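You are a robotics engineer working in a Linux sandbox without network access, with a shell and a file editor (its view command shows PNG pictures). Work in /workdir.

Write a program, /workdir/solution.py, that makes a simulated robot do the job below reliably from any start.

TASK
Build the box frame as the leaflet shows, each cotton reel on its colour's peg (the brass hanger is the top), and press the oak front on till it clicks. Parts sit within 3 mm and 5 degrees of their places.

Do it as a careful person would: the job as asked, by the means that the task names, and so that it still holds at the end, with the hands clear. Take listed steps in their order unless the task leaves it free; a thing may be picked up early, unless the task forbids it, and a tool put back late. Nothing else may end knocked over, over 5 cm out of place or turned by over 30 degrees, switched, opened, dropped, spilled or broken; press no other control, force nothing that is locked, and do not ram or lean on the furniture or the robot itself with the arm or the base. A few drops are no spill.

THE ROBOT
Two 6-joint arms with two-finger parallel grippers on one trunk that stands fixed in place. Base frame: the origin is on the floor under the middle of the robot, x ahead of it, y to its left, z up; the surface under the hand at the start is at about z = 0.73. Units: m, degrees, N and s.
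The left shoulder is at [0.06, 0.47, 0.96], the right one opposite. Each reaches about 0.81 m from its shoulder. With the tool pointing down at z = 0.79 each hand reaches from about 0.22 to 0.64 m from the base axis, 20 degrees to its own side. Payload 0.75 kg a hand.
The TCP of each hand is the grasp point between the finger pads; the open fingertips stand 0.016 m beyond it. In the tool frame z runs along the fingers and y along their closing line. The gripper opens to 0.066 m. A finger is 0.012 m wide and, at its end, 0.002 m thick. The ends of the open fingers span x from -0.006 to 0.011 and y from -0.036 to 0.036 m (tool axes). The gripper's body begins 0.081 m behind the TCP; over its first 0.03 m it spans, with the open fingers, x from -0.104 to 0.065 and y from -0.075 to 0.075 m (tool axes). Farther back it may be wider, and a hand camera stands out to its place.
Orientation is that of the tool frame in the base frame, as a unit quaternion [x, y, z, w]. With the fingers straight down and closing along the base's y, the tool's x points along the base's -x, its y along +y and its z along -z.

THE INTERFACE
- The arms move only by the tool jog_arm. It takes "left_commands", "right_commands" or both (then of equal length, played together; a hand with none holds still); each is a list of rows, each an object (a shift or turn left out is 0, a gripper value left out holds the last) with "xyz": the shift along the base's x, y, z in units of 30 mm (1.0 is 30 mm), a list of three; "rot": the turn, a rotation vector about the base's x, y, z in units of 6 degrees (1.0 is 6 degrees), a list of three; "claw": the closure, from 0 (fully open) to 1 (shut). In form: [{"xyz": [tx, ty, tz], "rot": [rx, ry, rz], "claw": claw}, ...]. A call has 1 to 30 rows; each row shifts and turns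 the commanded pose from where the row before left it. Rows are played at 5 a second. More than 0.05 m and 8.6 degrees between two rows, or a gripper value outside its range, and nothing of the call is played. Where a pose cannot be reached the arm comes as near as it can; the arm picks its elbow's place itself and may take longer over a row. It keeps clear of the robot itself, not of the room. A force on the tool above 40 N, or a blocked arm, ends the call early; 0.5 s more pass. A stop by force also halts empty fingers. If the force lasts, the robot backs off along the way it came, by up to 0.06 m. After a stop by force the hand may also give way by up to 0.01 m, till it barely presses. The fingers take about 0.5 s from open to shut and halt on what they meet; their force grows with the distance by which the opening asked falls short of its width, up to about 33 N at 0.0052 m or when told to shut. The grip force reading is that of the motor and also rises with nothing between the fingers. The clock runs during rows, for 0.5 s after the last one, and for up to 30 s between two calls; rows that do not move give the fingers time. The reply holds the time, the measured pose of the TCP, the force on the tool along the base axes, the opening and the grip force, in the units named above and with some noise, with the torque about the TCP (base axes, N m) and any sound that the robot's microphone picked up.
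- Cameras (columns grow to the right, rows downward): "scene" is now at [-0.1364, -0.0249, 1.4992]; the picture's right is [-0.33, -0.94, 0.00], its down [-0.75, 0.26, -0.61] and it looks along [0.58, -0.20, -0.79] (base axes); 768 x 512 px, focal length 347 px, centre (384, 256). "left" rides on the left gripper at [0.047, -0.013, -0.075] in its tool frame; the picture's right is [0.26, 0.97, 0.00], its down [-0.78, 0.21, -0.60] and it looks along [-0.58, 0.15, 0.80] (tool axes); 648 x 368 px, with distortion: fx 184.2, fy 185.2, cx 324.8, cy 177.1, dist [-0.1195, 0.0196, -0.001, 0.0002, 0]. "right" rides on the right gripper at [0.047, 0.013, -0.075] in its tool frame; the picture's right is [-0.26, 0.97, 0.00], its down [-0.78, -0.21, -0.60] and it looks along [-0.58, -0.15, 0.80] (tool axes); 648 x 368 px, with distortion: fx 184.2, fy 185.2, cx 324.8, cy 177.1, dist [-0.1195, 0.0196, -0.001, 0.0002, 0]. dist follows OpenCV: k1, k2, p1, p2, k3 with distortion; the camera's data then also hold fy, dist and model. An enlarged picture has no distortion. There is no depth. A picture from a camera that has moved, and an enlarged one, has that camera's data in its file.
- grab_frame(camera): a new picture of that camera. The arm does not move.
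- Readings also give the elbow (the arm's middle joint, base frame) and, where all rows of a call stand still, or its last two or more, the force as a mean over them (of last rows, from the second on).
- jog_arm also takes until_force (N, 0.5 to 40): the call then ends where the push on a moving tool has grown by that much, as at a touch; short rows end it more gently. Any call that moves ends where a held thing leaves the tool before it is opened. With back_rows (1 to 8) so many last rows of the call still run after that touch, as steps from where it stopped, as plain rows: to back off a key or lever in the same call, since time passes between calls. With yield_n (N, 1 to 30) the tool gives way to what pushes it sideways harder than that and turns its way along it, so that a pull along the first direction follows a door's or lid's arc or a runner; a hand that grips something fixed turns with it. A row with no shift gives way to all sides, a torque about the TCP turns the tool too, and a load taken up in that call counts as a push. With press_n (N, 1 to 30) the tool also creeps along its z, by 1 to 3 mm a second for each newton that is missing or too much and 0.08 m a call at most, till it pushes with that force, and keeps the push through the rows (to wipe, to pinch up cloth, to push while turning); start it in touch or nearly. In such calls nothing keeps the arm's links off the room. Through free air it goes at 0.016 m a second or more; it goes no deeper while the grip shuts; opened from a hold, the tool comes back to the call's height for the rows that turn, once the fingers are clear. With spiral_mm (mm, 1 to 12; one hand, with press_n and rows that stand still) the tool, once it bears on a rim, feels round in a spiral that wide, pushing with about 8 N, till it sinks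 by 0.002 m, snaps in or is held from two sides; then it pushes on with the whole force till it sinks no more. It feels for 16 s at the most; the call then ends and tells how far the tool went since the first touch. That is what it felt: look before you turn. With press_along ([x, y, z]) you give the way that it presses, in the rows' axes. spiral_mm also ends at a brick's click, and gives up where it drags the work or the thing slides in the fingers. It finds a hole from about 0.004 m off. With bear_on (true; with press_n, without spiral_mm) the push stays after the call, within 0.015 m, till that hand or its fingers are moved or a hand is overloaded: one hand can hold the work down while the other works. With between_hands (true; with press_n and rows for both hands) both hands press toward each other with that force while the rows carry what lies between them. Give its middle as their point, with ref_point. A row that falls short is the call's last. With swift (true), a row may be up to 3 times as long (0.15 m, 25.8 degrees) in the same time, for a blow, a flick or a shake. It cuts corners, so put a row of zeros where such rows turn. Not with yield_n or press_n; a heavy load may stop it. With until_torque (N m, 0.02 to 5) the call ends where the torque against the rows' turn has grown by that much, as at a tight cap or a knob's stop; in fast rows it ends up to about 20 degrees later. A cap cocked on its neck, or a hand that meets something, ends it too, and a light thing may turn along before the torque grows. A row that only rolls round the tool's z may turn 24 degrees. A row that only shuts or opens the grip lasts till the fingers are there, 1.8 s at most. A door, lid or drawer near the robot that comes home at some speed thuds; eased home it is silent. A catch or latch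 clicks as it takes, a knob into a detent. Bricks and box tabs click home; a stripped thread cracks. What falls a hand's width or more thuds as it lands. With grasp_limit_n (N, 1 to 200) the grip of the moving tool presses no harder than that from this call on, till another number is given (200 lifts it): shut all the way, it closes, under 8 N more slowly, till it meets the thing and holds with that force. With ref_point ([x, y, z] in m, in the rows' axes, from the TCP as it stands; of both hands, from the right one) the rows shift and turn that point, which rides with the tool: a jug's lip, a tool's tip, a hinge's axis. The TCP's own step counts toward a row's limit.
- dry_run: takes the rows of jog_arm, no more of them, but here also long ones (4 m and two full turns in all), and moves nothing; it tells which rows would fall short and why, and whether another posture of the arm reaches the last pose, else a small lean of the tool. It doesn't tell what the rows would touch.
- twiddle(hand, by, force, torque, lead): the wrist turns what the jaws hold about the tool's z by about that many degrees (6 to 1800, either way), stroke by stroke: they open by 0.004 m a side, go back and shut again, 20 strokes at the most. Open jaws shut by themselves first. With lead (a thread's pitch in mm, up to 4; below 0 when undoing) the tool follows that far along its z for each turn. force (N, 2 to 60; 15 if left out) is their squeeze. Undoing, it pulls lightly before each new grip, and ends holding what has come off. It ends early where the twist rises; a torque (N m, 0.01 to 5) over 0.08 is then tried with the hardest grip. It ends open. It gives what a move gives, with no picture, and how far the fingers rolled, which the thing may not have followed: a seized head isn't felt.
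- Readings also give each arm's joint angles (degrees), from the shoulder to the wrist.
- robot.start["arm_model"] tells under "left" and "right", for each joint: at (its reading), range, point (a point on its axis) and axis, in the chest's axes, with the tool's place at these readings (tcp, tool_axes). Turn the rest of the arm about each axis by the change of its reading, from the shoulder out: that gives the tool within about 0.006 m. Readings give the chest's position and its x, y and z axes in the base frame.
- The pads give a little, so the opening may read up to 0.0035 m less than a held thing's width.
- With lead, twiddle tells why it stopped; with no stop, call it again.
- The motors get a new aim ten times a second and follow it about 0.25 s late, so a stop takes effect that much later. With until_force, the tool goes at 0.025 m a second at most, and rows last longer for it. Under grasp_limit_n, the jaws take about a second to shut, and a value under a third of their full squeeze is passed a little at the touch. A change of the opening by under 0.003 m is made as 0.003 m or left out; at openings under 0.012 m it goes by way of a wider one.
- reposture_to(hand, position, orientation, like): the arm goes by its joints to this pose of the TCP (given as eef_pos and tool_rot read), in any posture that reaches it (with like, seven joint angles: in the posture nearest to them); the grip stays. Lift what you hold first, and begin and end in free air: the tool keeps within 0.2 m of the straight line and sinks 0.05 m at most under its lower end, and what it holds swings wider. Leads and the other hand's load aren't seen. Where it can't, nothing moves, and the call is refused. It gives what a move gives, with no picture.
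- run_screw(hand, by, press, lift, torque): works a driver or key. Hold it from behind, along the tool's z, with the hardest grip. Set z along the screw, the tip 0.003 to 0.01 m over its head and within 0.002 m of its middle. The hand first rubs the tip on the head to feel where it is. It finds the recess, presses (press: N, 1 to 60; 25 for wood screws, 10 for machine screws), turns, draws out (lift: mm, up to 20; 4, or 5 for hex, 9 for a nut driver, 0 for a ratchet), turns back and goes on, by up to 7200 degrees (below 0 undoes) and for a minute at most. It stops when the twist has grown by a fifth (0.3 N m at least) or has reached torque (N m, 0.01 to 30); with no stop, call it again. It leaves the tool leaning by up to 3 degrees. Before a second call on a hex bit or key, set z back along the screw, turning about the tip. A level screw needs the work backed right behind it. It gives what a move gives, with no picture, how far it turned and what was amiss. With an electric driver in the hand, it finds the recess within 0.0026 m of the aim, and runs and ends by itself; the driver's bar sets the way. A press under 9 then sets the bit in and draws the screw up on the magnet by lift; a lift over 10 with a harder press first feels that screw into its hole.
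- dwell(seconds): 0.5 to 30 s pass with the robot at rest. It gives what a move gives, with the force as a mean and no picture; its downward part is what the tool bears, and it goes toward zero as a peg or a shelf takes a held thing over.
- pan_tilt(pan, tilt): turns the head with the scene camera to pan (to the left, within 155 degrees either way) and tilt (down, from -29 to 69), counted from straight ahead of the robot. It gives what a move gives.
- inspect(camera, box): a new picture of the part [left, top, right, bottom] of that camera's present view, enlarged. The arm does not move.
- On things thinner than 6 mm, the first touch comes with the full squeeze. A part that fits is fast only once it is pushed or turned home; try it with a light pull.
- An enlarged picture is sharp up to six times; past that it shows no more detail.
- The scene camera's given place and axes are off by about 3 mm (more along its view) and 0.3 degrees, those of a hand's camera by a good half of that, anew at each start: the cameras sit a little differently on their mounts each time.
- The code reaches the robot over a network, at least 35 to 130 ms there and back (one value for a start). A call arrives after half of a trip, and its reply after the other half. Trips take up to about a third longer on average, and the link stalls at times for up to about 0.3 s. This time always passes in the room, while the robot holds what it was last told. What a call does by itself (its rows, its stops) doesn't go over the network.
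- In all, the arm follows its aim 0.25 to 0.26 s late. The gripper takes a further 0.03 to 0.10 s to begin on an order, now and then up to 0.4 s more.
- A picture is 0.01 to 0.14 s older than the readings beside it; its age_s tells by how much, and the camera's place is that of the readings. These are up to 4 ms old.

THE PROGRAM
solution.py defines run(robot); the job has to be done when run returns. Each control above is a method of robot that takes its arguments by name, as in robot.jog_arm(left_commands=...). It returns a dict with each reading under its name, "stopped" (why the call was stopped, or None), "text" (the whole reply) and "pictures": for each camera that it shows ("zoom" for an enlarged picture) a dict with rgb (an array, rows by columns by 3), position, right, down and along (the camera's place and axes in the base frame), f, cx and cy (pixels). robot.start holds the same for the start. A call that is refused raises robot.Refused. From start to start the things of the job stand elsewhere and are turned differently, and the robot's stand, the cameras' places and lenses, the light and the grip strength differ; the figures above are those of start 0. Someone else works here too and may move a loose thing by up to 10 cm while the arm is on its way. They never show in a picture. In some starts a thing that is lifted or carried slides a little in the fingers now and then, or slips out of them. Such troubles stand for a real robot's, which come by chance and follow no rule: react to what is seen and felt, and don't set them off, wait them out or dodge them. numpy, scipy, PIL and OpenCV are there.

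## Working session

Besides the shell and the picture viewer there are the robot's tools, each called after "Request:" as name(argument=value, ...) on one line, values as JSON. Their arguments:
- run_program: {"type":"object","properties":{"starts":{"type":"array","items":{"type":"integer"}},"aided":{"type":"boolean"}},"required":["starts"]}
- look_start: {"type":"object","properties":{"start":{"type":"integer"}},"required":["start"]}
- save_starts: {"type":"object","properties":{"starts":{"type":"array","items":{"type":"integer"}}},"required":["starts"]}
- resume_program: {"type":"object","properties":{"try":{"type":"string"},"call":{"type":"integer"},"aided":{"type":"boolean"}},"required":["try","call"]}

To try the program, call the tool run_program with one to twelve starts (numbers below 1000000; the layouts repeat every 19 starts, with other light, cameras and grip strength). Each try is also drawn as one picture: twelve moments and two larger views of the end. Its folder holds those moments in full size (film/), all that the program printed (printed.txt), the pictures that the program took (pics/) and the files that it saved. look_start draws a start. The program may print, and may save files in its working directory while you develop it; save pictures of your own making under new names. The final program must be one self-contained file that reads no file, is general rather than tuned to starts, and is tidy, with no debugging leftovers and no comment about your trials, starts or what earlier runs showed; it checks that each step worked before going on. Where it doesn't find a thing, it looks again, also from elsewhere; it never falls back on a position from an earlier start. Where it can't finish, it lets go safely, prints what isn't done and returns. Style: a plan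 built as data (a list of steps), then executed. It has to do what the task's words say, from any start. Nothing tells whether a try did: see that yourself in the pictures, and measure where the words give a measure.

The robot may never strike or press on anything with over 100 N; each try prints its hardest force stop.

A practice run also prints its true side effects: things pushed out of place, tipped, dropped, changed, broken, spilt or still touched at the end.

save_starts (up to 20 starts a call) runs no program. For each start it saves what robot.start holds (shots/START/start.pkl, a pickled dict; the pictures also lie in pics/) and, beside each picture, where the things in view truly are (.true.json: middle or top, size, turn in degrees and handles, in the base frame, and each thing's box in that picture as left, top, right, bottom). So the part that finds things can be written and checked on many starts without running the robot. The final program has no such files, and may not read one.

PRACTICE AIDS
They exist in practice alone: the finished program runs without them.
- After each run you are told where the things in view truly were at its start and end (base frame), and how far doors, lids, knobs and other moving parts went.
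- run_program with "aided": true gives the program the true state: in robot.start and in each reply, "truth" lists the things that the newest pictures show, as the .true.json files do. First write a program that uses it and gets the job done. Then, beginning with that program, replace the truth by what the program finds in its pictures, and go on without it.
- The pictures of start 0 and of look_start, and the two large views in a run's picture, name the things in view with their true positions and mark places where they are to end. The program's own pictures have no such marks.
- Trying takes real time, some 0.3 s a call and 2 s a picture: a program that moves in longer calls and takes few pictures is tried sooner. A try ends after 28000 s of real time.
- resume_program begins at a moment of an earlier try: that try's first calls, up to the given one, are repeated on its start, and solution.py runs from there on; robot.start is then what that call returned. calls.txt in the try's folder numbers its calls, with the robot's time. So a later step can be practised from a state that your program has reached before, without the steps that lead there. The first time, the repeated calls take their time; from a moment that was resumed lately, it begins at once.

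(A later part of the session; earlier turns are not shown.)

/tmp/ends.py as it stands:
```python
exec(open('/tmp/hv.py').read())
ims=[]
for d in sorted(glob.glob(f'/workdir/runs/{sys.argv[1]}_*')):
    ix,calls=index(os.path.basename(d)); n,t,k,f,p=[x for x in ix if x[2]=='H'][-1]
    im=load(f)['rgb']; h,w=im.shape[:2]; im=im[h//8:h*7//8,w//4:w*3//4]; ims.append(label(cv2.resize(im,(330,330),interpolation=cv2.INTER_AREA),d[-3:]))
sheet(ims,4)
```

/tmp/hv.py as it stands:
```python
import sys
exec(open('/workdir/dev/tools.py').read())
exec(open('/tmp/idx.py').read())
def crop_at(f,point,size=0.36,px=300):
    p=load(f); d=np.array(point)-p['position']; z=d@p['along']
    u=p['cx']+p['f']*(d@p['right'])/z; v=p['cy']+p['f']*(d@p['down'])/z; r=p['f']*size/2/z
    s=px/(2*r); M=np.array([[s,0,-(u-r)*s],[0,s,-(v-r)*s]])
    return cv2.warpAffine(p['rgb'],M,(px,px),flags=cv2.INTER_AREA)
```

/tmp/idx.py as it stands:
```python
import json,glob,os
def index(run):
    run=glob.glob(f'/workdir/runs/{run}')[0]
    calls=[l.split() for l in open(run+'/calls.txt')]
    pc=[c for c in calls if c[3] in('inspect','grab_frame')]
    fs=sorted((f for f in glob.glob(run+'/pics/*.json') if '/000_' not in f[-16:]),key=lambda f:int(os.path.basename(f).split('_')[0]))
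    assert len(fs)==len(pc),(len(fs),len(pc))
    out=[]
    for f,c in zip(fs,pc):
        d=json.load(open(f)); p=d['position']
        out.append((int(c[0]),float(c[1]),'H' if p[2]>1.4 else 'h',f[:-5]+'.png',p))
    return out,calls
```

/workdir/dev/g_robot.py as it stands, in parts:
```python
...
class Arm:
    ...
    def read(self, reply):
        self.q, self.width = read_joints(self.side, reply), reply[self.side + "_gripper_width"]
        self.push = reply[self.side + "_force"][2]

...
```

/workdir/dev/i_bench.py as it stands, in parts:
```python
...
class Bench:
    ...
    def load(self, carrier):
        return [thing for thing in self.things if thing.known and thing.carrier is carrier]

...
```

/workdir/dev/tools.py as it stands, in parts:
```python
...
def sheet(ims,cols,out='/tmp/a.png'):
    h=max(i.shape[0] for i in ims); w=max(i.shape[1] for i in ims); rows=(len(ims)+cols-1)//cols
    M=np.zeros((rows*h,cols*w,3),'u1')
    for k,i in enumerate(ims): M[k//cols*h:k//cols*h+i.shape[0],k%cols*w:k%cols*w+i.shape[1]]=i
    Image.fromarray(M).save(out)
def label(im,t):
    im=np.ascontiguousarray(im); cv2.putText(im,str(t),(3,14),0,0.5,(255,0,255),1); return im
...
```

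Request:
run_program(starts=[180,181,182,183,184,185,186,187,188,189,190,191])

```text
start 180: the program ran to its end; ended at 1497 s after 852 calls; force stops 0; side effects: none; picture: runs/056_start180/film.png
truly, at the start (base frame, m): box frame back middle [0.493, -0.064, 0.749], turned -179.0 degrees; long lining strip middle [0.518, 0.118, 0.757], turned -19.0 degrees; long lining strip middle [0.53, 0.152, 0.757], turned -19.0 degrees; short lining strip middle [0.542, 0.186, 0.757], turned -19.0 degrees; short lining strip middle [0.553, 0.22, 0.757], turned -19.0 degrees; long divider middle [0.565, 0.254, 0.752], turned -19.0 degrees; long divider middle [0.577, 0.288, 0.752], turned -19.0 degrees; short divider middle [0.589, 0.322, 0.752], turned -19.0 degrees; short divider middle [0.601, 0.356, 0.752], turned -19.0 degrees; red cotton reel middle [0.357, -0.473, 0.744], turned -65.0 degrees; orange cotton reel middle [0.402, -0.371, 0.744], turned -102.0 degrees; yellow cotton reel middle [0.34, -0.294, 0.744], turned -108.0 degrees; green cotton reel middle [0.413, -0.443, 0.744], turned -90.0 degrees; blue cotton reel middle [0.348, -0.236, 0.744], turned -87.0 degrees; purple cotton reel middle [0.401, -0.258, 0.744], turned -101.0 degrees; pink cotton reel middle [0.339, -0.344, 0.744], turned -94.0 degrees
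truly, at the end (base frame, m): box frame back middle [0.417, -0.179, 0.749], turned -178.0 degrees; long lining strip middle [0.42, -0.248, 0.761], turned 2.0 degrees; long lining strip middle [0.413, -0.08, 0.761], turned -178.0 degrees; short lining strip middle [0.515, -0.161, 0.761], turned -88.0 degrees; short lining strip middle [0.318, -0.169, 0.761], turned -88.0 degrees; long divider middle [0.418, -0.192, 0.766], turned 2.0 degrees; long divider middle [0.416, -0.137, 0.766], turned 2.0 degrees; short divider middle [0.449, -0.164, 0.766], turned -88.0 degrees; short divider middle [0.384, -0.166, 0.766], turned -88.0 degrees; red cotton reel middle [0.484, -0.217, 0.764], turned 100.0 degrees; orange cotton reel middle [0.418, -0.219, 0.764], turned 73.0 degrees; yellow cotton reel middle [0.354, -0.222, 0.764], turned -91.0 degrees; green cotton reel middle [0.481, -0.161, 0.764], turned 22.0 degrees; blue cotton reel middle [0.416, -0.165, 0.764], turned 113.0 degrees; purple cotton reel middle [0.352, -0.167, 0.764], turned 23.0 degrees; pink cotton reel middle [0.479, -0.107, 0.764], turned 22.0 degrees
The box frame is built, and its front has clicked home.

start 181: the program ran to its end; ended at 1342 s after 817 calls; force stops 0; side effects: none; picture: runs/056_start181/film.png
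truly, at the start (base frame, m): box frame back middle [0.417, -0.067, 0.749], turned -89.0 degrees; long lining strip middle [0.399, 0.125, 0.757], turned 3.0 degrees; long lining strip middle [0.397, 0.161, 0.757], turned 3.0 degrees; short lining strip middle [0.396, 0.197, 0.757], turned 3.0 degrees; short lining strip middle [0.394, 0.233, 0.757], turned 3.0 degrees; long divider middle [0.392, 0.268, 0.752], turned 3.0 degrees; long divider middle [0.391, 0.304, 0.752], turned 3.0 degrees; short divider middle [0.389, 0.34, 0.752], turned 3.0 degrees; short divider middle [0.387, 0.376, 0.752], turned 3.0 degrees; red cotton reel middle [0.297, -0.506, 0.744], turned -95.0 degrees; orange cotton reel middle [0.382, -0.371, 0.744], turned 13.0 degrees; yellow cotton reel middle [0.312, -0.307, 0.744], turned -106.0 degrees; green cotton reel middle [0.344, -0.482, 0.744], turned -88.0 degrees; blue cotton reel middle [0.288, -0.24, 0.744], turned -93.0 degrees; purple cotton reel middle [0.369, -0.255, 0.744], turned -66.0 degrees; pink cotton reel middle [0.29, -0.356, 0.744], turned -92.0 degrees
truly, at the end (base frame, m): box frame back middle [0.433, -0.167, 0.749], turned -89.0 degrees; long lining strip middle [0.503, -0.167, 0.761], turned -89.0 degrees; long lining strip middle [0.335, -0.169, 0.761], turned -89.0 degrees; short lining strip middle [0.417, -0.068, 0.761], turned 1.0 degrees; short lining strip middle [0.421, -0.267, 0.761], turned -179.0 degrees; long divider middle [0.446, -0.168, 0.766], turned 91.0 degrees; long divider middle [0.391, -0.168, 0.766], turned 91.0 degrees; short divider middle [0.418, -0.135, 0.766], turned -179.0 degrees; short divider middle [0.42, -0.2, 0.766], turned 1.0 degrees; red cotton reel middle [0.472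, -0.102, 0.764], turned 118.0 degrees; orange cotton reel middle [0.474, -0.166, 0.764], turned 67.0 degrees; yellow cotton reel middle [0.474, -0.232, 0.764], turned -90.0 degrees; green cotton reel middle [0.418, -0.102, 0.764], turned -176.0 degrees; blue cotton reel middle [0.419, -0.168, 0.764], turned -95.0 degrees; purple cotton reel middle [0.42, -0.232, 0.764], turned 24.0 degrees; pink cotton reel middle [0.363, -0.103, 0.764], turned 83.0 degrees
The box frame is built, and its front has clicked home.

start 182: the program ran to its end; ended at 1359 s after 796 calls; force stops 0; side effects: none; picture: runs/056_start182/film.png
truly, at the start (base frame, m): box frame back middle [0.445, -0.069, 0.749], turned -180.0 degrees; long lining strip middle [0.452, 0.101, 0.757], turned 9.0 degrees; long lining strip middle [0.446, 0.136, 0.757], turned 9.0 degrees; short lining strip middle [0.441, 0.172, 0.757], turned 9.0 degrees; short lining strip middle [0.435, 0.207, 0.757], turned 9.0 degrees; long divider middle [0.43, 0.243, 0.752], turned 9.0 degrees; long divider middle [0.424, 0.278, 0.752], turned 9.0 degrees; short divider middle [0.418, 0.314, 0.752], turned 9.0 degrees; short divider middle [0.413, 0.35, 0.752], turned 9.0 degrees; red cotton reel middle [0.352, -0.468, 0.744], turned -85.0 degrees; orange cotton reel middle [0.411, -0.386, 0.744], turned -93.0 degrees; yellow cotton reel middle [0.342, -0.288, 0.744], turned -74.0 degrees; green cotton reel middle [0.413, -0.466, 0.744], turned -97.0 degrees; blue cotton reel middle [0.344, -0.243, 0.744], turned -92.0 degrees; purple cotton reel middle [0.398, -0.259, 0.744], turned 67.0 degrees; pink cotton reel middle [0.337, -0.347, 0.744], turned -89.0 degrees
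truly, at the end (base frame, m): box frame back middle [0.417, -0.181, 0.749], turned 180.0 degrees; long lining strip middle [0.417, -0.251, 0.761], turned 0.0 degrees; long lining strip middle [0.417, -0.082, 0.761], turned 180.0 degrees; short lining strip middle [0.516, -0.167, 0.761], turned -90.0 degrees; short lining strip middle [0.318, -0.167, 0.761], turned -90.0 degrees; long divider middle [0.417, -0.195, 0.766], turned 180.0 degrees; long divider middle [0.417, -0.14, 0.766], turned 180.0 degrees; short divider middle [0.45, -0.167, 0.766], turned 90.0 degrees; short divider middle [0.385, -0.167, 0.766], turned 90.0 degrees; red cotton reel middle [0.482, -0.221, 0.764], turned 177.0 degrees; orange cotton reel middle [0.417, -0.221, 0.764], turned -48.0 degrees; yellow cotton reel middle [0.352, -0.221, 0.764], turned -89.0 degrees; green cotton reel middle [0.482, -0.166, 0.764], turned 8.0 degrees; blue cotton reel middle [0.417, -0.166, 0.764], turned 133.0 degrees; purple cotton reel middle [0.352, -0.166, 0.764], turned -69.0 degrees; pink cotton reel middle [0.482, -0.111, 0.764], turned 23.0 degrees
The box frame is built, and its front has clicked home.

start 183: the program ran to its end; ended at 1568 s after 870 calls; force stops 0; side effects: none; picture: runs/056_start183/film.png
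truly, at the start (base frame, m): box frame back middle [0.482, -0.075, 0.749], turned -172.0 degrees; long lining strip middle [0.514, 0.12, 0.757], turned -10.0 degrees; long lining strip middle [0.52, 0.155, 0.757], turned -10.0 degrees; short lining strip middle [0.526, 0.191, 0.757], turned -10.0 degrees; short lining strip middle [0.532, 0.226, 0.757], turned -10.0 degrees; long divider middle [0.538, 0.262, 0.752], turned -10.0 degrees; long divider middle [0.545, 0.297, 0.752], turned -10.0 degrees; short divider middle [0.551, 0.333, 0.752], turned -10.0 degrees; short divider middle [0.557, 0.368, 0.752], turned -10.0 degrees; red cotton reel middle [0.334, -0.512, 0.744], turned -99.0 degrees; orange cotton reel middle [0.398, -0.39, 0.744], turned -76.0 degrees; yellow cotton reel middle [0.337, -0.296, 0.744], turned -86.0 degrees; green cotton reel middle [0.379, -0.474, 0.744], turned -93.0 degrees; blue cotton reel middle [0.363, -0.242, 0.744], turned -93.0 degrees; purple cotton reel middle [0.416, -0.249, 0.744], turned -90.0 degrees; pink cotton reel middle [0.342, -0.352, 0.744], turned -88.0 degrees
truly, at the end (base frame, m): box frame back middle [0.42, -0.179, 0.749], turned -172.0 degrees; long lining strip middle [0.43, -0.248, 0.761], turned 8.0 degrees; long lining strip middle [0.407, -0.081, 0.761], turned 8.0 degrees; short lining strip middle [0.517, -0.151, 0.761], turned -82.0 degrees; short lining strip middle [0.321, -0.178, 0.761], turned -82.0 degrees; long divider middle [0.423, -0.192, 0.766], turned -172.0 degrees; long divider middle [0.415, -0.138, 0.766], turned 8.0 degrees; short divider middle [0.451, -0.16, 0.766], turned -82.0 degrees; short divider middle [0.387, -0.169, 0.766], turned -82.0 degrees; red cotton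 reel middle [0.49, -0.21, 0.764], turned -180.0 degrees; orange cotton reel middle [0.426, -0.219, 0.764], turned -45.0 degrees; yellow cotton reel middle [0.362, -0.228, 0.764], turned -76.0 degrees; green cotton reel middle [0.483, -0.155, 0.764], turned 35.0 degrees; blue cotton reel middle [0.418, -0.164, 0.764], turned 61.0 degrees; purple cotton reel middle [0.354, -0.173, 0.764], turned 0.0 degrees; pink cotton reel middle [0.476, -0.101, 0.764], turned -3.0 degrees
The box frame is built, and its front has clicked home.

start 184: the program ran to its end; ended at 1386 s after 816 calls; force stops 0; side effects: none; picture: runs/056_start184/film.png
truly, at the start (base frame, m): box frame back middle [0.437, -0.135, 0.749], turned -93.0 degrees; long lining strip middle [0.395, 0.043, 0.757], turned 9.0 degrees; long lining strip middle [0.389, 0.078, 0.757], turned 9.0 degrees; short lining strip middle [0.384, 0.114, 0.757], turned 9.0 degrees; short lining strip middle [0.378, 0.149, 0.757], turned 9.0 degrees; long divider middle [0.372, 0.185, 0.752], turned 9.0 degrees; long divider middle [0.367, 0.22, 0.752], turned 9.0 degrees; short divider middle [0.361, 0.256, 0.752], turned 9.0 degrees; short divider middle [0.355, 0.292, 0.752], turned 9.0 degrees; red cotton reel middle [0.248, -0.522, 0.744], turned 137.0 degrees; orange cotton reel middle [0.306, -0.43, 0.744], turned -67.0 degrees; yellow cotton reel middle [0.243, -0.335, 0.744], turned -95.0 degrees; green cotton reel middle [0.322, -0.501, 0.744], turned -113.0 degrees; blue cotton reel middle [0.255, -0.242, 0.744], turned -104.0 degrees; purple cotton reel middle [0.293, -0.303, 0.744], turned 70.0 degrees; pink cotton reel middle [0.246, -0.387, 0.744], turned -122.0 degrees
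truly, at the end (base frame, m): box frame back middle [0.431, -0.168, 0.749], turned -93.0 degrees; long lining strip middle [0.501, -0.172, 0.761], turned 87.0 degrees; long lining strip middle [0.333, -0.163, 0.761], turned 87.0 degrees; short lining strip middle [0.421, -0.068, 0.761], turned 177.0 degrees; short lining strip middle [0.411, -0.267, 0.761], turned 177.0 degrees; long divider middle [0.443, -0.17, 0.766], turned 87.0 degrees; long divider middle [0.388, -0.167, 0.766], turned 87.0 degrees; short divider middle [0.418, -0.136, 0.766], turned -3.0 degrees; short divider middle [0.414, -0.2, 0.766], turned 177.0 degrees; red cotton reel middle [0.475, -0.105, 0.764], turned 14.0 degrees; orange cotton reel middle [0.472, -0.17, 0.764], turned -70.0 degrees; yellow cotton reel middle [0.468, -0.235, 0.764], turned -98.0 degrees; green cotton reel middle [0.42, -0.102, 0.764], turned -41.0 degrees; blue cotton reel middle [0.417, -0.168, 0.764], turned -95.0 degrees; purple cotton reel middle [0.413, -0.232, 0.764], turned 82.0 degrees; pink cotton reel middle [0.366, -0.099, 0.764], turned -73.0 degrees
The box frame is built, and its front has clicked home.

start 185: the program ran to its end; ended at 1403 s after 822 calls; force stops 0; side effects: none; picture: runs/056_start185/film.png
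truly, at the start (base frame, m): box frame back middle [0.45, -0.078, 0.749], turned 96.0 degrees; long lining strip middle [0.376, 0.141, 0.757], turned -21.0 degrees; long lining strip middle [0.389, 0.174, 0.757], turned -21.0 degrees; short lining strip middle [0.403, 0.208, 0.757], turned -21.0 degrees; short lining strip middle [0.416, 0.241, 0.757], turned -21.0 degrees; long divider middle [0.429, 0.275, 0.752], turned -21.0 degrees; long divider middle [0.442, 0.309, 0.752], turned -21.0 degrees; short divider middle [0.455, 0.342, 0.752], turned -21.0 degrees; short divider middle [0.468, 0.376, 0.752], turned -21.0 degrees; red cotton reel middle [0.333, -0.531, 0.744], turned -74.0 degrees; orange cotton reel middle [0.32, -0.371, 0.744], turned -84.0 degrees; yellow cotton reel middle [0.261, -0.284, 0.744], turned -94.0 degrees; green cotton reel middle [0.246, -0.472, 0.744], turned 79.0 degrees; blue cotton reel middle [0.281, -0.203, 0.744], turned -77.0 degrees; purple cotton reel middle [0.313, -0.265, 0.744], turned -83.0 degrees; pink cotton reel middle [0.237, -0.337, 0.744], turned -85.0 degrees
truly, at the end (base frame, m): box frame back middle [0.407, -0.166, 0.749], turned 96.0 degrees; long lining strip middle [0.337, -0.174, 0.761], turned -84.0 degrees; long lining strip middle [0.505, -0.156, 0.761], turned 96.0 degrees; short lining strip middle [0.432, -0.263, 0.761], turned -174.0 degrees; short lining strip middle [0.41, -0.066, 0.761], turned -174.0 degrees; long divider middle [0.394, -0.168, 0.766], turned 96.0 degrees; long divider middle [0.449, -0.162, 0.766], turned 96.0 degrees; short divider middle [0.425, -0.197, 0.766], turned 6.0 degrees; short divider middle [0.418, -0.133, 0.766], turned -174.0 degrees; red cotton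 reel middle [0.374, -0.235, 0.764], turned -120.0 degrees; orange cotton reel middle [0.366, -0.17, 0.764], turned 11.0 degrees; yellow cotton reel middle [0.36, -0.106, 0.764], turned 136.0 degrees; green cotton reel middle [0.428, -0.23, 0.764], turned -156.0 degrees; blue cotton reel middle [0.421, -0.164, 0.764], turned 135.0 degrees; purple cotton reel middle [0.414, -0.1, 0.764], turned 2.0 degrees; pink cotton reel middle [0.483, -0.223, 0.764], turned 85.0 degrees
The box frame is built, and its front has clicked home.

start 186: the program ran to its end; ended at 1322 s after 807 calls; force stops 0; side effects: none; picture: runs/056_start186/film.png
truly, at the start (base frame, m): box frame back middle [0.445, -0.079, 0.749], turned -94.0 degrees; long lining strip middle [0.327, 0.118, 0.757], turned -6.0 degrees; long lining strip middle [0.331, 0.154, 0.757], turned -6.0 degrees; short lining strip middle [0.334, 0.189, 0.757], turned -6.0 degrees; short lining strip middle [0.338, 0.225, 0.757], turned -6.0 degrees; long divider middle [0.341, 0.261, 0.752], turned -6.0 degrees; long divider middle [0.345, 0.297, 0.752], turned -6.0 degrees; short divider middle [0.349, 0.333, 0.752], turned -6.0 degrees; short divider middle [0.352, 0.368, 0.752], turned -6.0 degrees; red cotton reel middle [0.256, -0.462, 0.744], turned -82.0 degrees; orange cotton reel middle [0.311, -0.377, 0.744], turned -90.0 degrees; yellow cotton reel middle [0.241, -0.287, 0.744], turned -96.0 degrees; green cotton reel middle [0.301, -0.42, 0.744], turned -84.0 degrees; blue cotton reel middle [0.242, -0.172, 0.744], turned -83.0 degrees; purple cotton reel middle [0.294, -0.253, 0.744], turned -78.0 degrees; pink cotton reel middle [0.262, -0.367, 0.744], turned -96.0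 degrees
truly, at the end (base frame, m): box frame back middle [0.432, -0.171, 0.749], turned -94.0 degrees; long lining strip middle [0.502, -0.176, 0.761], turned 86.0 degrees; long lining strip middle [0.334, -0.163, 0.761], turned 86.0 degrees; short lining strip middle [0.425, -0.07, 0.761], turned 176.0 degrees; short lining strip middle [0.411, -0.268, 0.761], turned 176.0 degrees; long divider middle [0.445, -0.172, 0.766], turned 86.0 degrees; long divider middle [0.391, -0.168, 0.766], turned 86.0 degrees; short divider middle [0.42, -0.137, 0.766], turned 176.0 degrees; short divider middle [0.416, -0.202, 0.766], turned -4.0 degrees; red cotton reel middle [0.478, -0.109, 0.764], turned 109.0 degrees; orange cotton reel middle [0.473, -0.173, 0.764], turned -34.0 degrees; yellow cotton reel middle [0.468, -0.238, 0.764], turned -87.0 degrees; green cotton reel middle [0.423, -0.104, 0.764], turned -174.0 degrees; blue cotton reel middle [0.418, -0.17, 0.764], turned 112.0 degrees; purple cotton reel middle [0.414, -0.234, 0.764], turned -6.0 degrees; pink cotton reel middle [0.368, -0.1, 0.764], turned 80.0 degrees
The box frame is built, and its front has clicked home.

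start 187: the program ran to its end; ended at 1382 s after 811 calls; force stops 0; side effects: none; picture: runs/056_start187/film.png
truly, at the start (base frame, m): box frame back middle [0.423, -0.081, 0.749], turned -81.0 degrees; long lining strip middle [0.446, 0.12, 0.757], turned -19.0 degrees; long lining strip middle [0.458, 0.154, 0.757], turned -19.0 degrees; short lining strip middle [0.47, 0.188, 0.757], turned -19.0 degrees; short lining strip middle [0.482, 0.222, 0.757], turned -19.0 degrees; long divider middle [0.493, 0.256, 0.752], turned -19.0 degrees; long divider middle [0.505, 0.29, 0.752], turned -19.0 degrees; short divider middle [0.517, 0.324, 0.752], turned -19.0 degrees; short divider middle [0.529, 0.358, 0.752], turned -19.0 degrees; red cotton reel middle [0.245, -0.49, 0.744], turned 115.0 degrees; orange cotton reel middle [0.333, -0.393, 0.744], turned -81.0 degrees; yellow cotton reel middle [0.249, -0.31, 0.744], turned 37.0 degrees; green cotton reel middle [0.299, -0.45, 0.744], turned 160.0 degrees; blue cotton reel middle [0.249, -0.18, 0.744], turned -75.0 degrees; purple cotton reel middle [0.34, -0.274, 0.744], turned -83.0 degrees; pink cotton reel middle [0.25, -0.36, 0.744], turned -78.0 degrees
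truly, at the end (base frame, m): box frame back middle [0.434, -0.162, 0.749], turned -81.0 degrees; long lining strip middle [0.503, -0.152, 0.761], turned -81.0 degrees; long lining strip middle [0.337, -0.178, 0.761], turned -81.0 degrees; short lining strip middle [0.404, -0.067, 0.761], turned -171.0 degrees; short lining strip middle [0.435, -0.263, 0.761], turned -171.0 degrees; long divider middle [0.447, -0.161, 0.766], turned 99.0 degrees; long divider middle [0.392, -0.17, 0.766], turned 99.0 degrees; short divider middle [0.415, -0.133, 0.766], turned -171.0 degrees; short divider middle [0.425, -0.197, 0.766], turned 9.0 degrees; red cotton reel middle [0.464, -0.092, 0.764], turned -29.0 degrees; orange cotton reel middle [0.474, -0.156, 0.764], turned -175.0 degrees; yellow cotton reel middle [0.484, -0.22, 0.764], turned 48.0 degrees; green cotton reel middle [0.41, -0.1, 0.764], turned -13.0 degrees; blue cotton reel middle [0.42, -0.165, 0.764], turned -55.0 degrees; purple cotton reel middle [0.43, -0.228, 0.764], turned -104.0 degrees; pink cotton reel middle [0.356, -0.108, 0.764], turned 3.0 degrees
The box frame is built, and its front has clicked home.

start 188: the program ran to its end; ended at 1522 s after 864 calls; force stops 0; side effects: none; picture: runs/056_start188/film.png
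truly, at the start (base frame, m): box frame back middle [0.475, -0.182, 0.749], turned -97.0 degrees; long lining strip middle [0.486, -0.002, 0.757], turned -3.0 degrees; long lining strip middle [0.488, 0.034, 0.757], turned -3.0 degrees; short lining strip middle [0.49, 0.07, 0.757], turned -3.0 degrees; short lining strip middle [0.492, 0.106, 0.757], turned -3.0 degrees; long divider middle [0.494, 0.142, 0.752], turned -3.0 degrees; long divider middle [0.496, 0.178, 0.752], turned -3.0 degrees; short divider middle [0.498, 0.214, 0.752], turned -3.0 degrees; short divider middle [0.5, 0.249, 0.752], turned -3.0 degrees; red cotton reel middle [0.312, -0.561, 0.744], turned 37.0 degrees; orange cotton reel middle [0.366, -0.479, 0.744], turned -131.0 degrees; yellow cotton reel middle [0.306, -0.374, 0.744], turned -81.0 degrees; green cotton reel middle [0.363, -0.548, 0.744], turned -90.0 degrees; blue cotton reel middle [0.288, -0.209, 0.744], turned 160.0 degrees; purple cotton reel middle [0.307, -0.313, 0.744], turned -105.0 degrees; pink cotton reel middle [0.282, -0.431, 0.744], turned -102.0 degrees
truly, at the end (base frame, m): box frame back middle [0.44, -0.169, 0.749], turned -97.0 degrees; long lining strip middle [0.509, -0.176, 0.761], turned -97.0 degrees; long lining strip middle [0.342, -0.157, 0.761], turned -97.0 degrees; short lining strip middle [0.438, -0.068, 0.761], turned 173.0 degrees; short lining strip middle [0.414, -0.266, 0.761], turned -7.0 degrees; long divider middle [0.454, -0.17, 0.766], turned 83.0 degrees; long divider middle [0.399, -0.163, 0.766], turned 83.0 degrees; short divider middle [0.43, -0.135, 0.766], turned -7.0 degrees; short divider middle [0.422, -0.199, 0.766], turned 173.0 degrees; red cotton reel middle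 [0.488, -0.109, 0.764], turned -135.0 degrees; orange cotton reel middle [0.48, -0.173, 0.764], turned 178.0 degrees; yellow cotton reel middle [0.472, -0.238, 0.764], turned -74.0 degrees; green cotton reel middle [0.434, -0.102, 0.764], turned -165.0 degrees; blue cotton reel middle [0.425, -0.167, 0.764], turned 151.0 degrees; purple cotton reel middle [0.418, -0.232, 0.764], turned -111.0 degrees; pink cotton reel middle [0.379, -0.096, 0.764], turned -74.0 degrees
The box frame is built, and its front has clicked home.

start 189: the program ran to its end; ended at 1421 s after 828 calls; force stops 0; side effects: none; picture: runs/056_start189/film.png
truly, at the start (base frame, m): box frame back middle [0.372, -0.072, 0.749], turned -179.0 degrees; long lining strip middle [0.469, 0.139, 0.757], turned 6.0 degrees; long lining strip middle [0.465, 0.175, 0.757], turned 6.0 degrees; short lining strip middle [0.461, 0.211, 0.757], turned 6.0 degrees; short lining strip middle [0.458, 0.247, 0.757], turned 6.0 degrees; long divider middle [0.454, 0.282, 0.752], turned 6.0 degrees; long divider middle [0.451, 0.318, 0.752], turned 6.0 degrees; short divider middle [0.447, 0.354, 0.752], turned 6.0 degrees; short divider middle [0.444, 0.39, 0.752], turned 6.0 degrees; red cotton reel middle [0.4, -0.554, 0.744], turned 64.0 degrees; orange cotton reel middle [0.31, -0.381, 0.744], turned -107.0 degrees; yellow cotton reel middle [0.256, -0.288, 0.744], turned -83.0 degrees; green cotton reel middle [0.34, -0.495, 0.744], turned -65.0 degrees; blue cotton reel middle [0.251, -0.242, 0.744], turned -97.0 degrees; purple cotton reel middle [0.318, -0.249, 0.744], turned -64.0 degrees; pink cotton reel middle [0.25, -0.345, 0.744], turned 177.0 degrees
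truly, at the end (base frame, m): box frame back middle [0.423, -0.184, 0.749], turned 180.0 degrees; long lining strip middle [0.423, -0.254, 0.761], turned 0.0 degrees; long lining strip middle [0.424, -0.086, 0.761], turned 0.0 degrees; short lining strip middle [0.523, -0.17, 0.761], turned 90.0 degrees; short lining strip middle [0.325, -0.169, 0.761], turned -90.0 degrees; long divider middle [0.424, -0.197, 0.766], turned 180.0 degrees; long divider middle [0.424, -0.142, 0.766], turned 180.0 degrees; short divider middle [0.456, -0.17, 0.766], turned 90.0 degrees; short divider middle [0.391, -0.17, 0.766], turned 90.0 degrees; red cotton reel middle [0.488, -0.225, 0.764], turned 113.0 degrees; orange cotton reel middle [0.423, -0.225, 0.764], turned -69.0 degrees; yellow cotton reel middle [0.358, -0.224, 0.764], turned -40.0 degrees; green cotton reel middle [0.488, -0.17, 0.764], turned -156.0 degrees; blue cotton reel middle [0.424, -0.17, 0.764], turned -82.0 degrees; purple cotton reel middle [0.359, -0.169, 0.764], turned -52.0 degrees; pink cotton reel middle [0.489, -0.115, 0.764], turned -8.0 degrees
The box frame is built, and its front has clicked home.

start 190: the program ran to its end; ended at 1417 s after 830 calls; force stops 0; side effects: none; picture: runs/056_start190/film.png
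truly, at the start (base frame, m): box frame back middle [0.356, -0.127, 0.749], turned -94.0 degrees; long lining strip middle [0.426, 0.07, 0.757], turned -3.0 degrees; long lining strip middle [0.429, 0.106, 0.757], turned -3.0 degrees; short lining strip middle [0.431, 0.142, 0.757], turned -3.0 degrees; short lining strip middle [0.433, 0.178, 0.757], turned -3.0 degrees; long divider middle [0.435, 0.214, 0.752], turned -3.0 degrees; long divider middle [0.437, 0.25, 0.752], turned -3.0 degrees; short divider middle [0.439, 0.285, 0.752], turned -3.0 degrees; short divider middle [0.442, 0.321, 0.752], turned -3.0 degrees; red cotton reel middle [0.352, -0.586, 0.744], turned -100.0 degrees; orange cotton reel middle [0.302, -0.423, 0.744], turned -105.0 degrees; yellow cotton reel middle [0.254, -0.362, 0.744], turned -87.0 degrees; green cotton reel middle [0.307, -0.526, 0.744], turned -154.0 degrees; blue cotton reel middle [0.25, -0.314, 0.744], turned -90.0 degrees; purple cotton reel middle [0.307, -0.288, 0.744], turned -14.0 degrees; pink cotton reel middle [0.229, -0.415, 0.744], turned -89.0 degrees
truly, at the end (base frame, m): box frame back middle [0.434, -0.162, 0.749], turned -93.0 degrees; long lining strip middle [0.503, -0.166, 0.761], turned -93.0 degrees; long lining strip middle [0.335, -0.156, 0.761], turned -93.0 degrees; short lining strip middle [0.426, -0.062, 0.761], turned 177.0 degrees; short lining strip middle [0.414, -0.26, 0.761], turned 177.0 degrees; long divider middle [0.448, -0.163, 0.766], turned 87.0 degrees; long divider middle [0.393, -0.16, 0.766], turned 87.0 degrees; short divider middle [0.422, -0.129, 0.766], turned -3.0 degrees; short divider middle [0.418, -0.193, 0.766], turned 177.0 degrees; red cotton reel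 middle [0.478, -0.099, 0.764], turned -146.0 degrees; orange cotton reel middle [0.474, -0.164, 0.764], turned -71.0 degrees; yellow cotton reel middle [0.47, -0.229, 0.764], turned -46.0 degrees; green cotton reel middle [0.422, -0.096, 0.764], turned -128.0 degrees; blue cotton reel middle [0.419, -0.161, 0.764], turned -56.0 degrees; purple cotton reel middle [0.416, -0.226, 0.764], turned 20.0 degrees; pink cotton reel middle [0.368, -0.093, 0.764], turned -32.0 degrees
The box frame is built, and its front has clicked home.

start 191: the program ran to its end; ended at 1341 s after 802 calls; force stops 0; side effects: none; picture: runs/056_start191/film.png
truly, at the start (base frame, m): box frame back middle [0.447, -0.05, 0.749], turned -89.0 degrees; long lining strip middle [0.582, 0.135, 0.757], turned -12.0 degrees; long lining strip middle [0.59, 0.17, 0.757], turned -12.0 degrees; short lining strip middle [0.597, 0.205, 0.757], turned -12.0 degrees; short lining strip middle [0.605, 0.24, 0.757], turned -12.0 degrees; long divider middle [0.612, 0.275, 0.752], turned -12.0 degrees; long divider middle [0.62, 0.31, 0.752], turned -12.0 degrees; short divider middle [0.628, 0.346, 0.752], turned -12.0 degrees; short divider middle [0.635, 0.381, 0.752], turned -12.0 degrees; red cotton reel middle [0.394, -0.506, 0.744], turned -55.0 degrees; orange cotton reel middle [0.404, -0.385, 0.744], turned -86.0 degrees; yellow cotton reel middle [0.489, -0.228, 0.744], turned -99.0 degrees; green cotton reel middle [0.413, -0.446, 0.744], turned -94.0 degrees; blue cotton reel middle [0.37, -0.215, 0.744], turned -85.0 degrees; purple cotton reel middle [0.409, -0.262, 0.744], turned 156.0 degrees; pink cotton reel middle [0.358, -0.261, 0.744], turned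 -102.0 degrees
truly, at the end (base frame, m): box frame back middle [0.436, -0.165, 0.749], turned -89.0 degrees; long lining strip middle [0.506, -0.163, 0.761], turned -89.0 degrees; long lining strip middle [0.337, -0.167, 0.761], turned -89.0 degrees; short lining strip middle [0.419, -0.066, 0.761], turned 1.0 degrees; short lining strip middle [0.423, -0.264, 0.761], turned -179.0 degrees; long divider middle [0.448, -0.165, 0.766], turned -89.0 degrees; long divider middle [0.393, -0.166, 0.766], turned -89.0 degrees; short divider middle [0.42, -0.133, 0.766], turned 1.0 degrees; short divider middle [0.422, -0.198, 0.766], turned -179.0 degrees; red cotton reel middle [0.475, -0.099, 0.764], turned 70.0 degrees; orange cotton reel middle [0.477, -0.163, 0.764], turned 170.0 degrees; yellow cotton reel middle [0.478, -0.228, 0.764], turned 84.0 degrees; green cotton reel middle [0.421, -0.1, 0.764], turned 22.0 degrees; blue cotton reel middle [0.422, -0.165, 0.764], turned -160.0 degrees; purple cotton reel middle [0.423, -0.231, 0.764], turned 128.0 degrees; pink cotton reel middle [0.366, -0.101, 0.764], turned 63.0 degrees
The box frame is built, and its front has clicked home.
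```

```bash
cd /workdir; python /tmp/ends.py 056; cp /tmp/a.png /tmp/ends056.png; grep -n "def enlarge_at" -A10 dev/g_robot.py; cat > /tmp/srch.py <<'E'
import numpy as np
exec(open('/tmp/idx.py').read())
from PIL import Image
for d in sorted(glob.glob('/workdir/runs/05[56]_*')):
    ix,calls=index(os.path.basename(d)); out=[]
    for n,t,k,f,p in ix:
        if k!='H' or n<16: continue
        j=json.load(open(f[:-4]+'.json')); w,h=Image.open(f).size
        r=np.array(j['along'])+np.array(j['right'])*(w/2-j['cx'])/j['f']+np.array(j['down'])*(h/2-j['cy'])/j['f']
        z=(0.73-p[2])/r[2]; W=w/j['f']*z; c=np.array(p)+r*z
        if W>0.685: out.append(f'{n}:{W:.2f}')
    print(d[-3:],' '.join(out))
E
python /tmp/srch.py | cut -c1-220
```

```text
13:    def enlarge_at(self, point, width):
14-        """A picture that shows so many metres around a point."""
15-        self.whole.T = self.T
16-        size = self.whole.size
17-        half = size / 2 * np.clip(width * self.whole.focal[0] / apply(inv(self.T), point)[2] / size[0], 1 / 6, 0.9)
18-        middle = np.clip(self.whole.project(point), half, size - half)
19-        return self.enlarge([*(middle - half), *(middle + half)])
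20-
21-
22-HAND_VIEW = (224, 10, 424, 240)
23-JOINT_ERROR = np.array([0.7, 1.0, 1.0, 2.2, 2.0, 2.5]) * DEG
155 40:0.70 347:0.69 378:0.69 411:0.69 444:0.69 483:0.69 681:0.71 713:0.69 741:0.71 746:0.70 755:0.70 758:0.75 761:0.71 775:0.75 801:0.76 828:0.76
169 277:0.70 304:0.69 335:0.69 367:0.69 444:0.69 493:0.69 547:0.69 596:0.69 694:0.70 718:0.71 748:0.71 752:0.71 761:0.71 764:0.75 767:0.72 781:0.77 807:0.77 833:0.76
170 290:0.69 334:0.69 349:0.70 353:0.70 374:0.70 468:0.69 680:0.71 717:0.71 740:0.70 773:0.71 787:0.70 804:0.76 830:0.76 854:0.78 862:0.85 863:0.85 864:0.85 869:0.76
171 288:0.69 318:0.69 348:0.69 381:0.69 429:0.69 496:0.69 581:0.71 604:0.70 629:0.71 633:0.71 641:0.70 644:0.75 647:0.71 661:0.77 687:0.77 712:0.76
172 359:0.69 631:0.70 657:0.69 686:0.70 690:0.70 700:0.84 701:0.84 702:0.84 703:0.76 707:0.70 716:0.70 719:0.75 722:0.70 732:0.76 760:0.75 785:0.76
173 305:0.70 332:0.70 363:0.70 399:0.70 450:0.70 484:0.69 523:0.70 557:0.69 610:0.69 667:0.71 695:0.70 721:0.72 726:0.71 735:0.71 738:0.76 741:0.72 755:0.77 781:0.77 807:0.77
174 323:0.70 354:0.69 385:0.70 417:0.70 452:0.69 500:0.69 532:0.69 567:0.69 605:0.69 652:0.71 683:0.70 711:0.72 716:0.71 724:0.71 727:0.76 730:0.72 744:0.77 769:0.77 794:0.77
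175 306:0.69 334:0.69 369:0.69 397:0.69 437:0.69 644:0.71 673:0.70 698:0.71 702:0.71 710:0.70 713:0.75 716:0.71 730:0.76 755:0.76 780:0.76
176 245:0.70 312:0.69 346:0.69 376:0.69 426:0.69 653:0.71 679:0.70 704:0.71 709:0.71 718:0.70 721:0.75 724:0.71 738:0.76 764:0.76 789:0.76
177 311:0.69 350:0.69 386:0.69 423:0.69 475:0.69 548:0.69 642:0.71 671:0.70 699:0.71 703:0.71 713:0.70 716:0.75 719:0.70 733:0.77 759:0.76 786:0.77
178 310:0.69 340:0.69 371:0.70 409:0.69 626:0.71 653:0.69 678:0.70 682:0.71 690:0.69 693:0.74 696:0.70 710:0.76 735:0.76 760:0.76
179 300:0.69 361:0.69 423:0.69 459:0.69 646:0.70 676:0.69 706:0.70 717:0.69 734:0.75 760:0.76
180 296:0.69 324:0.69 369:0.69 383:0.70 439:0.70 473:0.69 508:0.69 546:0.69 580:0.69 653:0.71 689:0.71 710:0.70 742:0.71 753:0.70 770:0.76 795:0.76
181 309:0.69 343:0.69 374:0.69 411:0.69 620:0.71 646:0.69 674:0.71 678:0.71 687:0.71 690:0.75 693:0.71 707:0.76 732:0.76 758:0.76
182 301:0.69 327:0.69 357:0.69 390:0.70 432:0.69 611:0.71 647:0.70 680:0.71 691:0.70 708:0.76 734:0.76
183 160:0.70 313:0.70 343:0.69 387:0.69 415:0.70 431:0.70 435:0.70 468:0.69 551:0.71 649:0.69 688:0.71 726:0.70 759:0.71 771:0.70 788:0.76 813:0.76
184 157:0.70 294:0.69 324:0.69 355:0.69 390:0.69 484:0.69 628:0.71 652:0.70 677:0.72 682:0.71 690:0.71 693:0.75 696:0.71 710:0.76 735:0.76 761:0.76
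185 306:0.69 335:0.69 366:0.69 441:0.69 631:0.71 657:0.70 683:0.71 687:0.71 695:0.70 698:0.75 701:0.71 715:0.76 740:0.76 765:0.76
186 297:0.69 345:0.69 373:0.69 408:0.69 522:0.69 614:0.71 640:0.69 666:0.71 671:0.70 680:0.70 683:0.75 686:0.71 700:0.76 726:0.76 751:0.76
187 37:0.70 308:0.69 343:0.69 372:0.69 409:0.69 527:0.69 619:0.71 644:0.70 669:0.70 673:0.71 681:0.70 684:0.74 687:0.70 701:0.76 726:0.76 752:0.76
188 281:0.69 308:0.69 338:0.69 372:0.69 425:0.69 671:0.69 694:0.71 723:0.71 727:0.70 735:0.70 738:0.74 741:0.71 755:0.76 780:0.76 805:0.76
189 38:0.86 39:0.85 40:0.85 322:0.69 370:0.69 402:0.69 438:0.69 471:0.69 542:0.69 614:0.71 650:0.71 673:0.70 709:0.71 721:0.70 738:0.76 763:0.77
190 122:0.70 305:0.69 351:0.69 379:0.69 421:0.69 550:0.69 639:0.71 662:0.70 688:0.71 692:0.70 700:0.70 703:0.74 706:0.71 720:0.76 746:0.76 772:0.76
191 297:0.69 332:0.70 361:0.70 396:0.70 446:0.69 477:0.69 515:0.69 549:0.69 603:0.72 631:0.70 659:0.72 663:0.71 671:0.71 674:0.76 677:0.72 691:0.77 716:0.77 741:0.77
```

View /tmp/ends056.png

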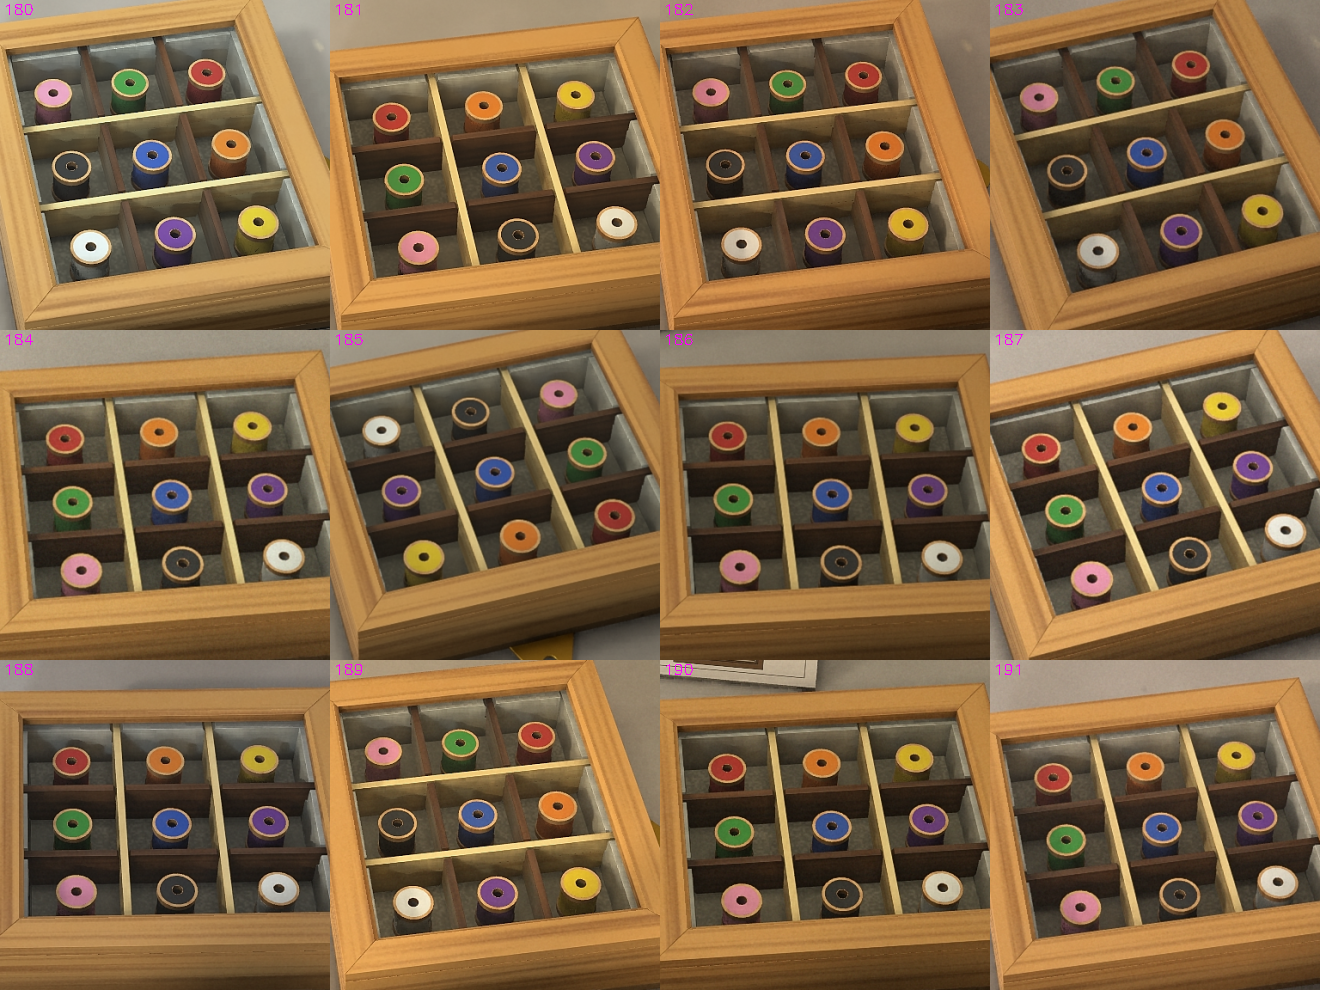

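```bash
cd /workdir; cat > /tmp/srch.py <<'E'
exec(open('/tmp/hv.py').read())
ims=[]
for d in sorted(glob.glob('/workdir/runs/05[56]_*')):
    ix,calls=index(os.path.basename(d)); out=[]; last=-9
    for i,(n,t,k,f,p) in enumerate(ix):
        if k!='H' or n<16: continue
        j=json.load(open(f[:-4]+'.json')); w,h=Image.open(f).size
        r=np.array(j['along'])+np.array(j['right'])*(w/2-j['cx'])/j['f']+np.array(j['down'])*(h/2-j['cy'])/j['f']
        W=w/j['f']*(0.73-p[2])/r[2]
        nx=ix[i+1:i+3]
        fallen=0.68<W<0.72 and [x[0] for x in nx]==[n+1,n+2] and all(x[2]=='h' and x[4][2]>1.03 for x in nx)
        if fallen or W>0.82:
            if n-last>3:
                out.append(n); pre=[x for x in ix[:i] if x[2]=='h'][-1]
                for m,g in ((pre[0],pre[3]),(n,f)): ims.append(label(cv2.resize(load(g)['rgb'],(300,190),interpolation=cv2.INTER_AREA),f'{d[-3:]} {m}'))
            last=n
    if out: print(d[-3:],out)
sheet(ims,6)
E
python /tmp/srch.py
```

```text
155 [40]
170 [349, 374, 862]
172 [700]
176 [245]
180 [383]
183 [160, 431]
184 [157]
187 [37]
189 [38]
190 [122]
```

View /tmp/a.png

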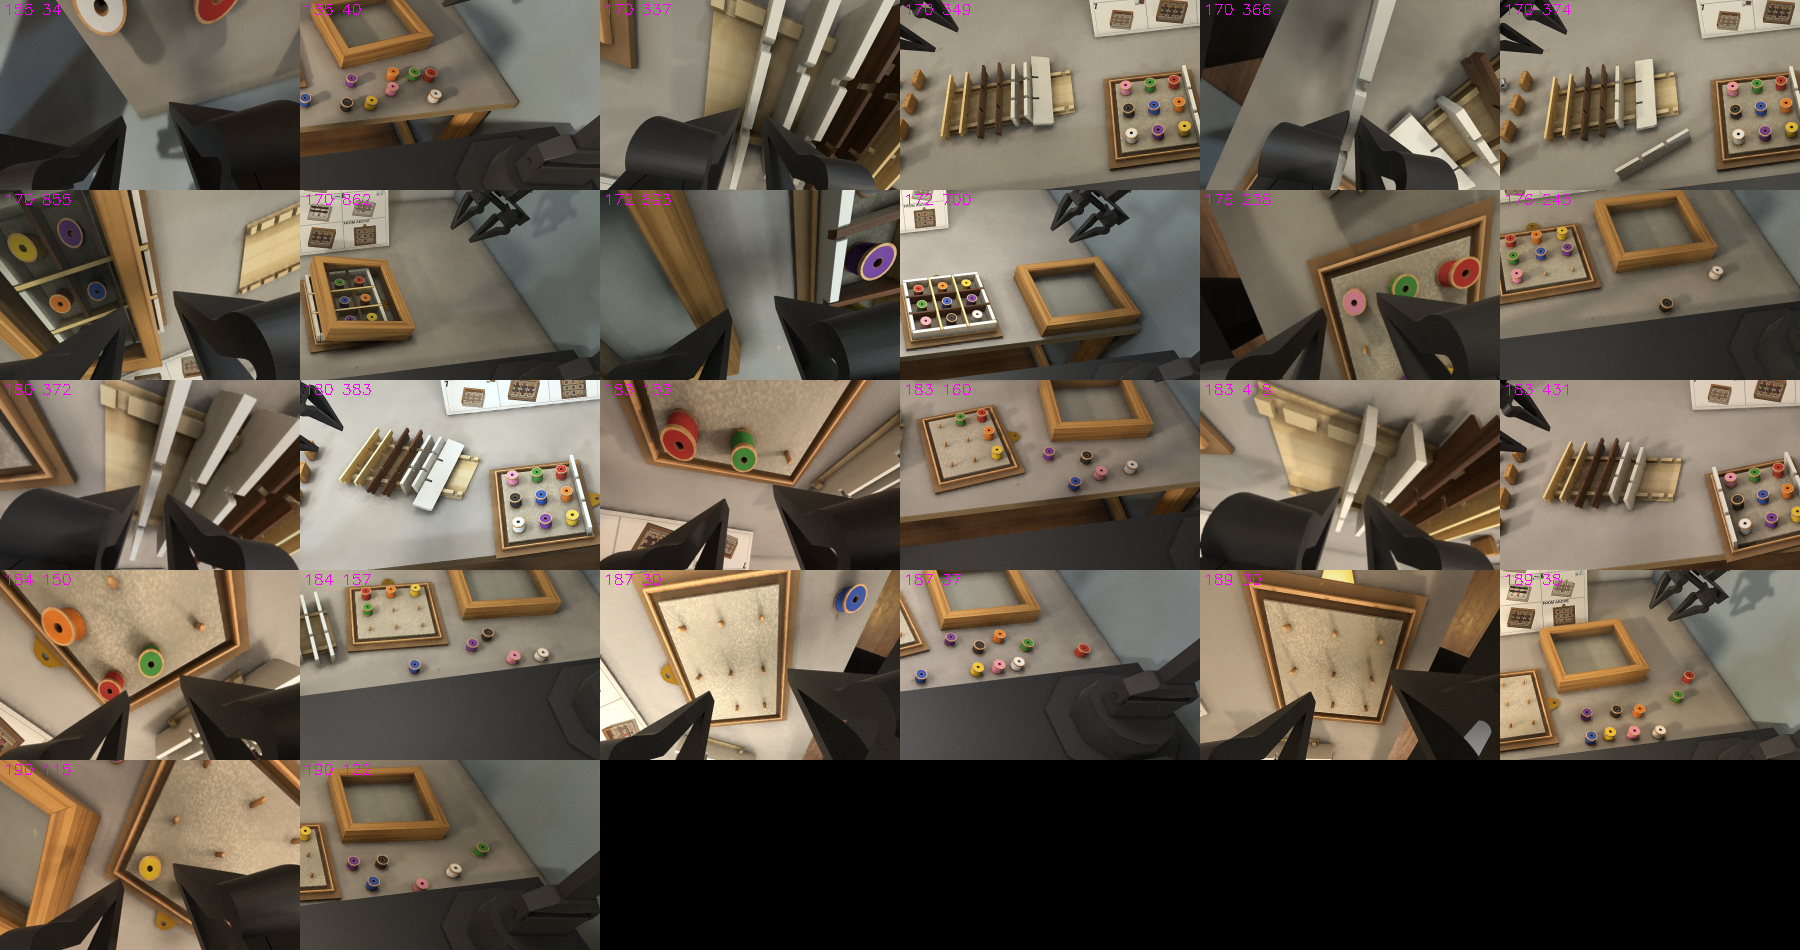

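```bash
cd /workdir; cmp solution.py runs/056_start191/solution.py && cmp solution.py runs/055_start169/solution.py && echo "identical to the tested file"; python /tmp/lint.py; grep -n -i "debug\|pickle\|open(\|truth\|TODO\|start [0-9]\|earlier run" solution.py; sed -n 1,22p solution.py
```

```text
identical to the tested file
unused def run
"""Builds the box frame with cotton reels.

Models of the parts are fitted to the edges in the pictures, and one filter turns these fits into the poses of the
parts and the errors of the arms. PLAN, at the end of the file, lists the steps; run() carries them out.
"""
import contextlib
import itertools
from collections import namedtuple
from functools import lru_cache

import cv2
import numpy as np
from scipy.linalg import block_diag
from scipy.ndimage import gaussian_filter1d, maximum_filter1d
from scipy.spatial import ConvexHull
from scipy.spatial.transform import Rotation

MM, DEG = 0.001, np.pi / 180
TABLE = 0.73
UP = np.array([0.0, 0.0, 1.0])
```

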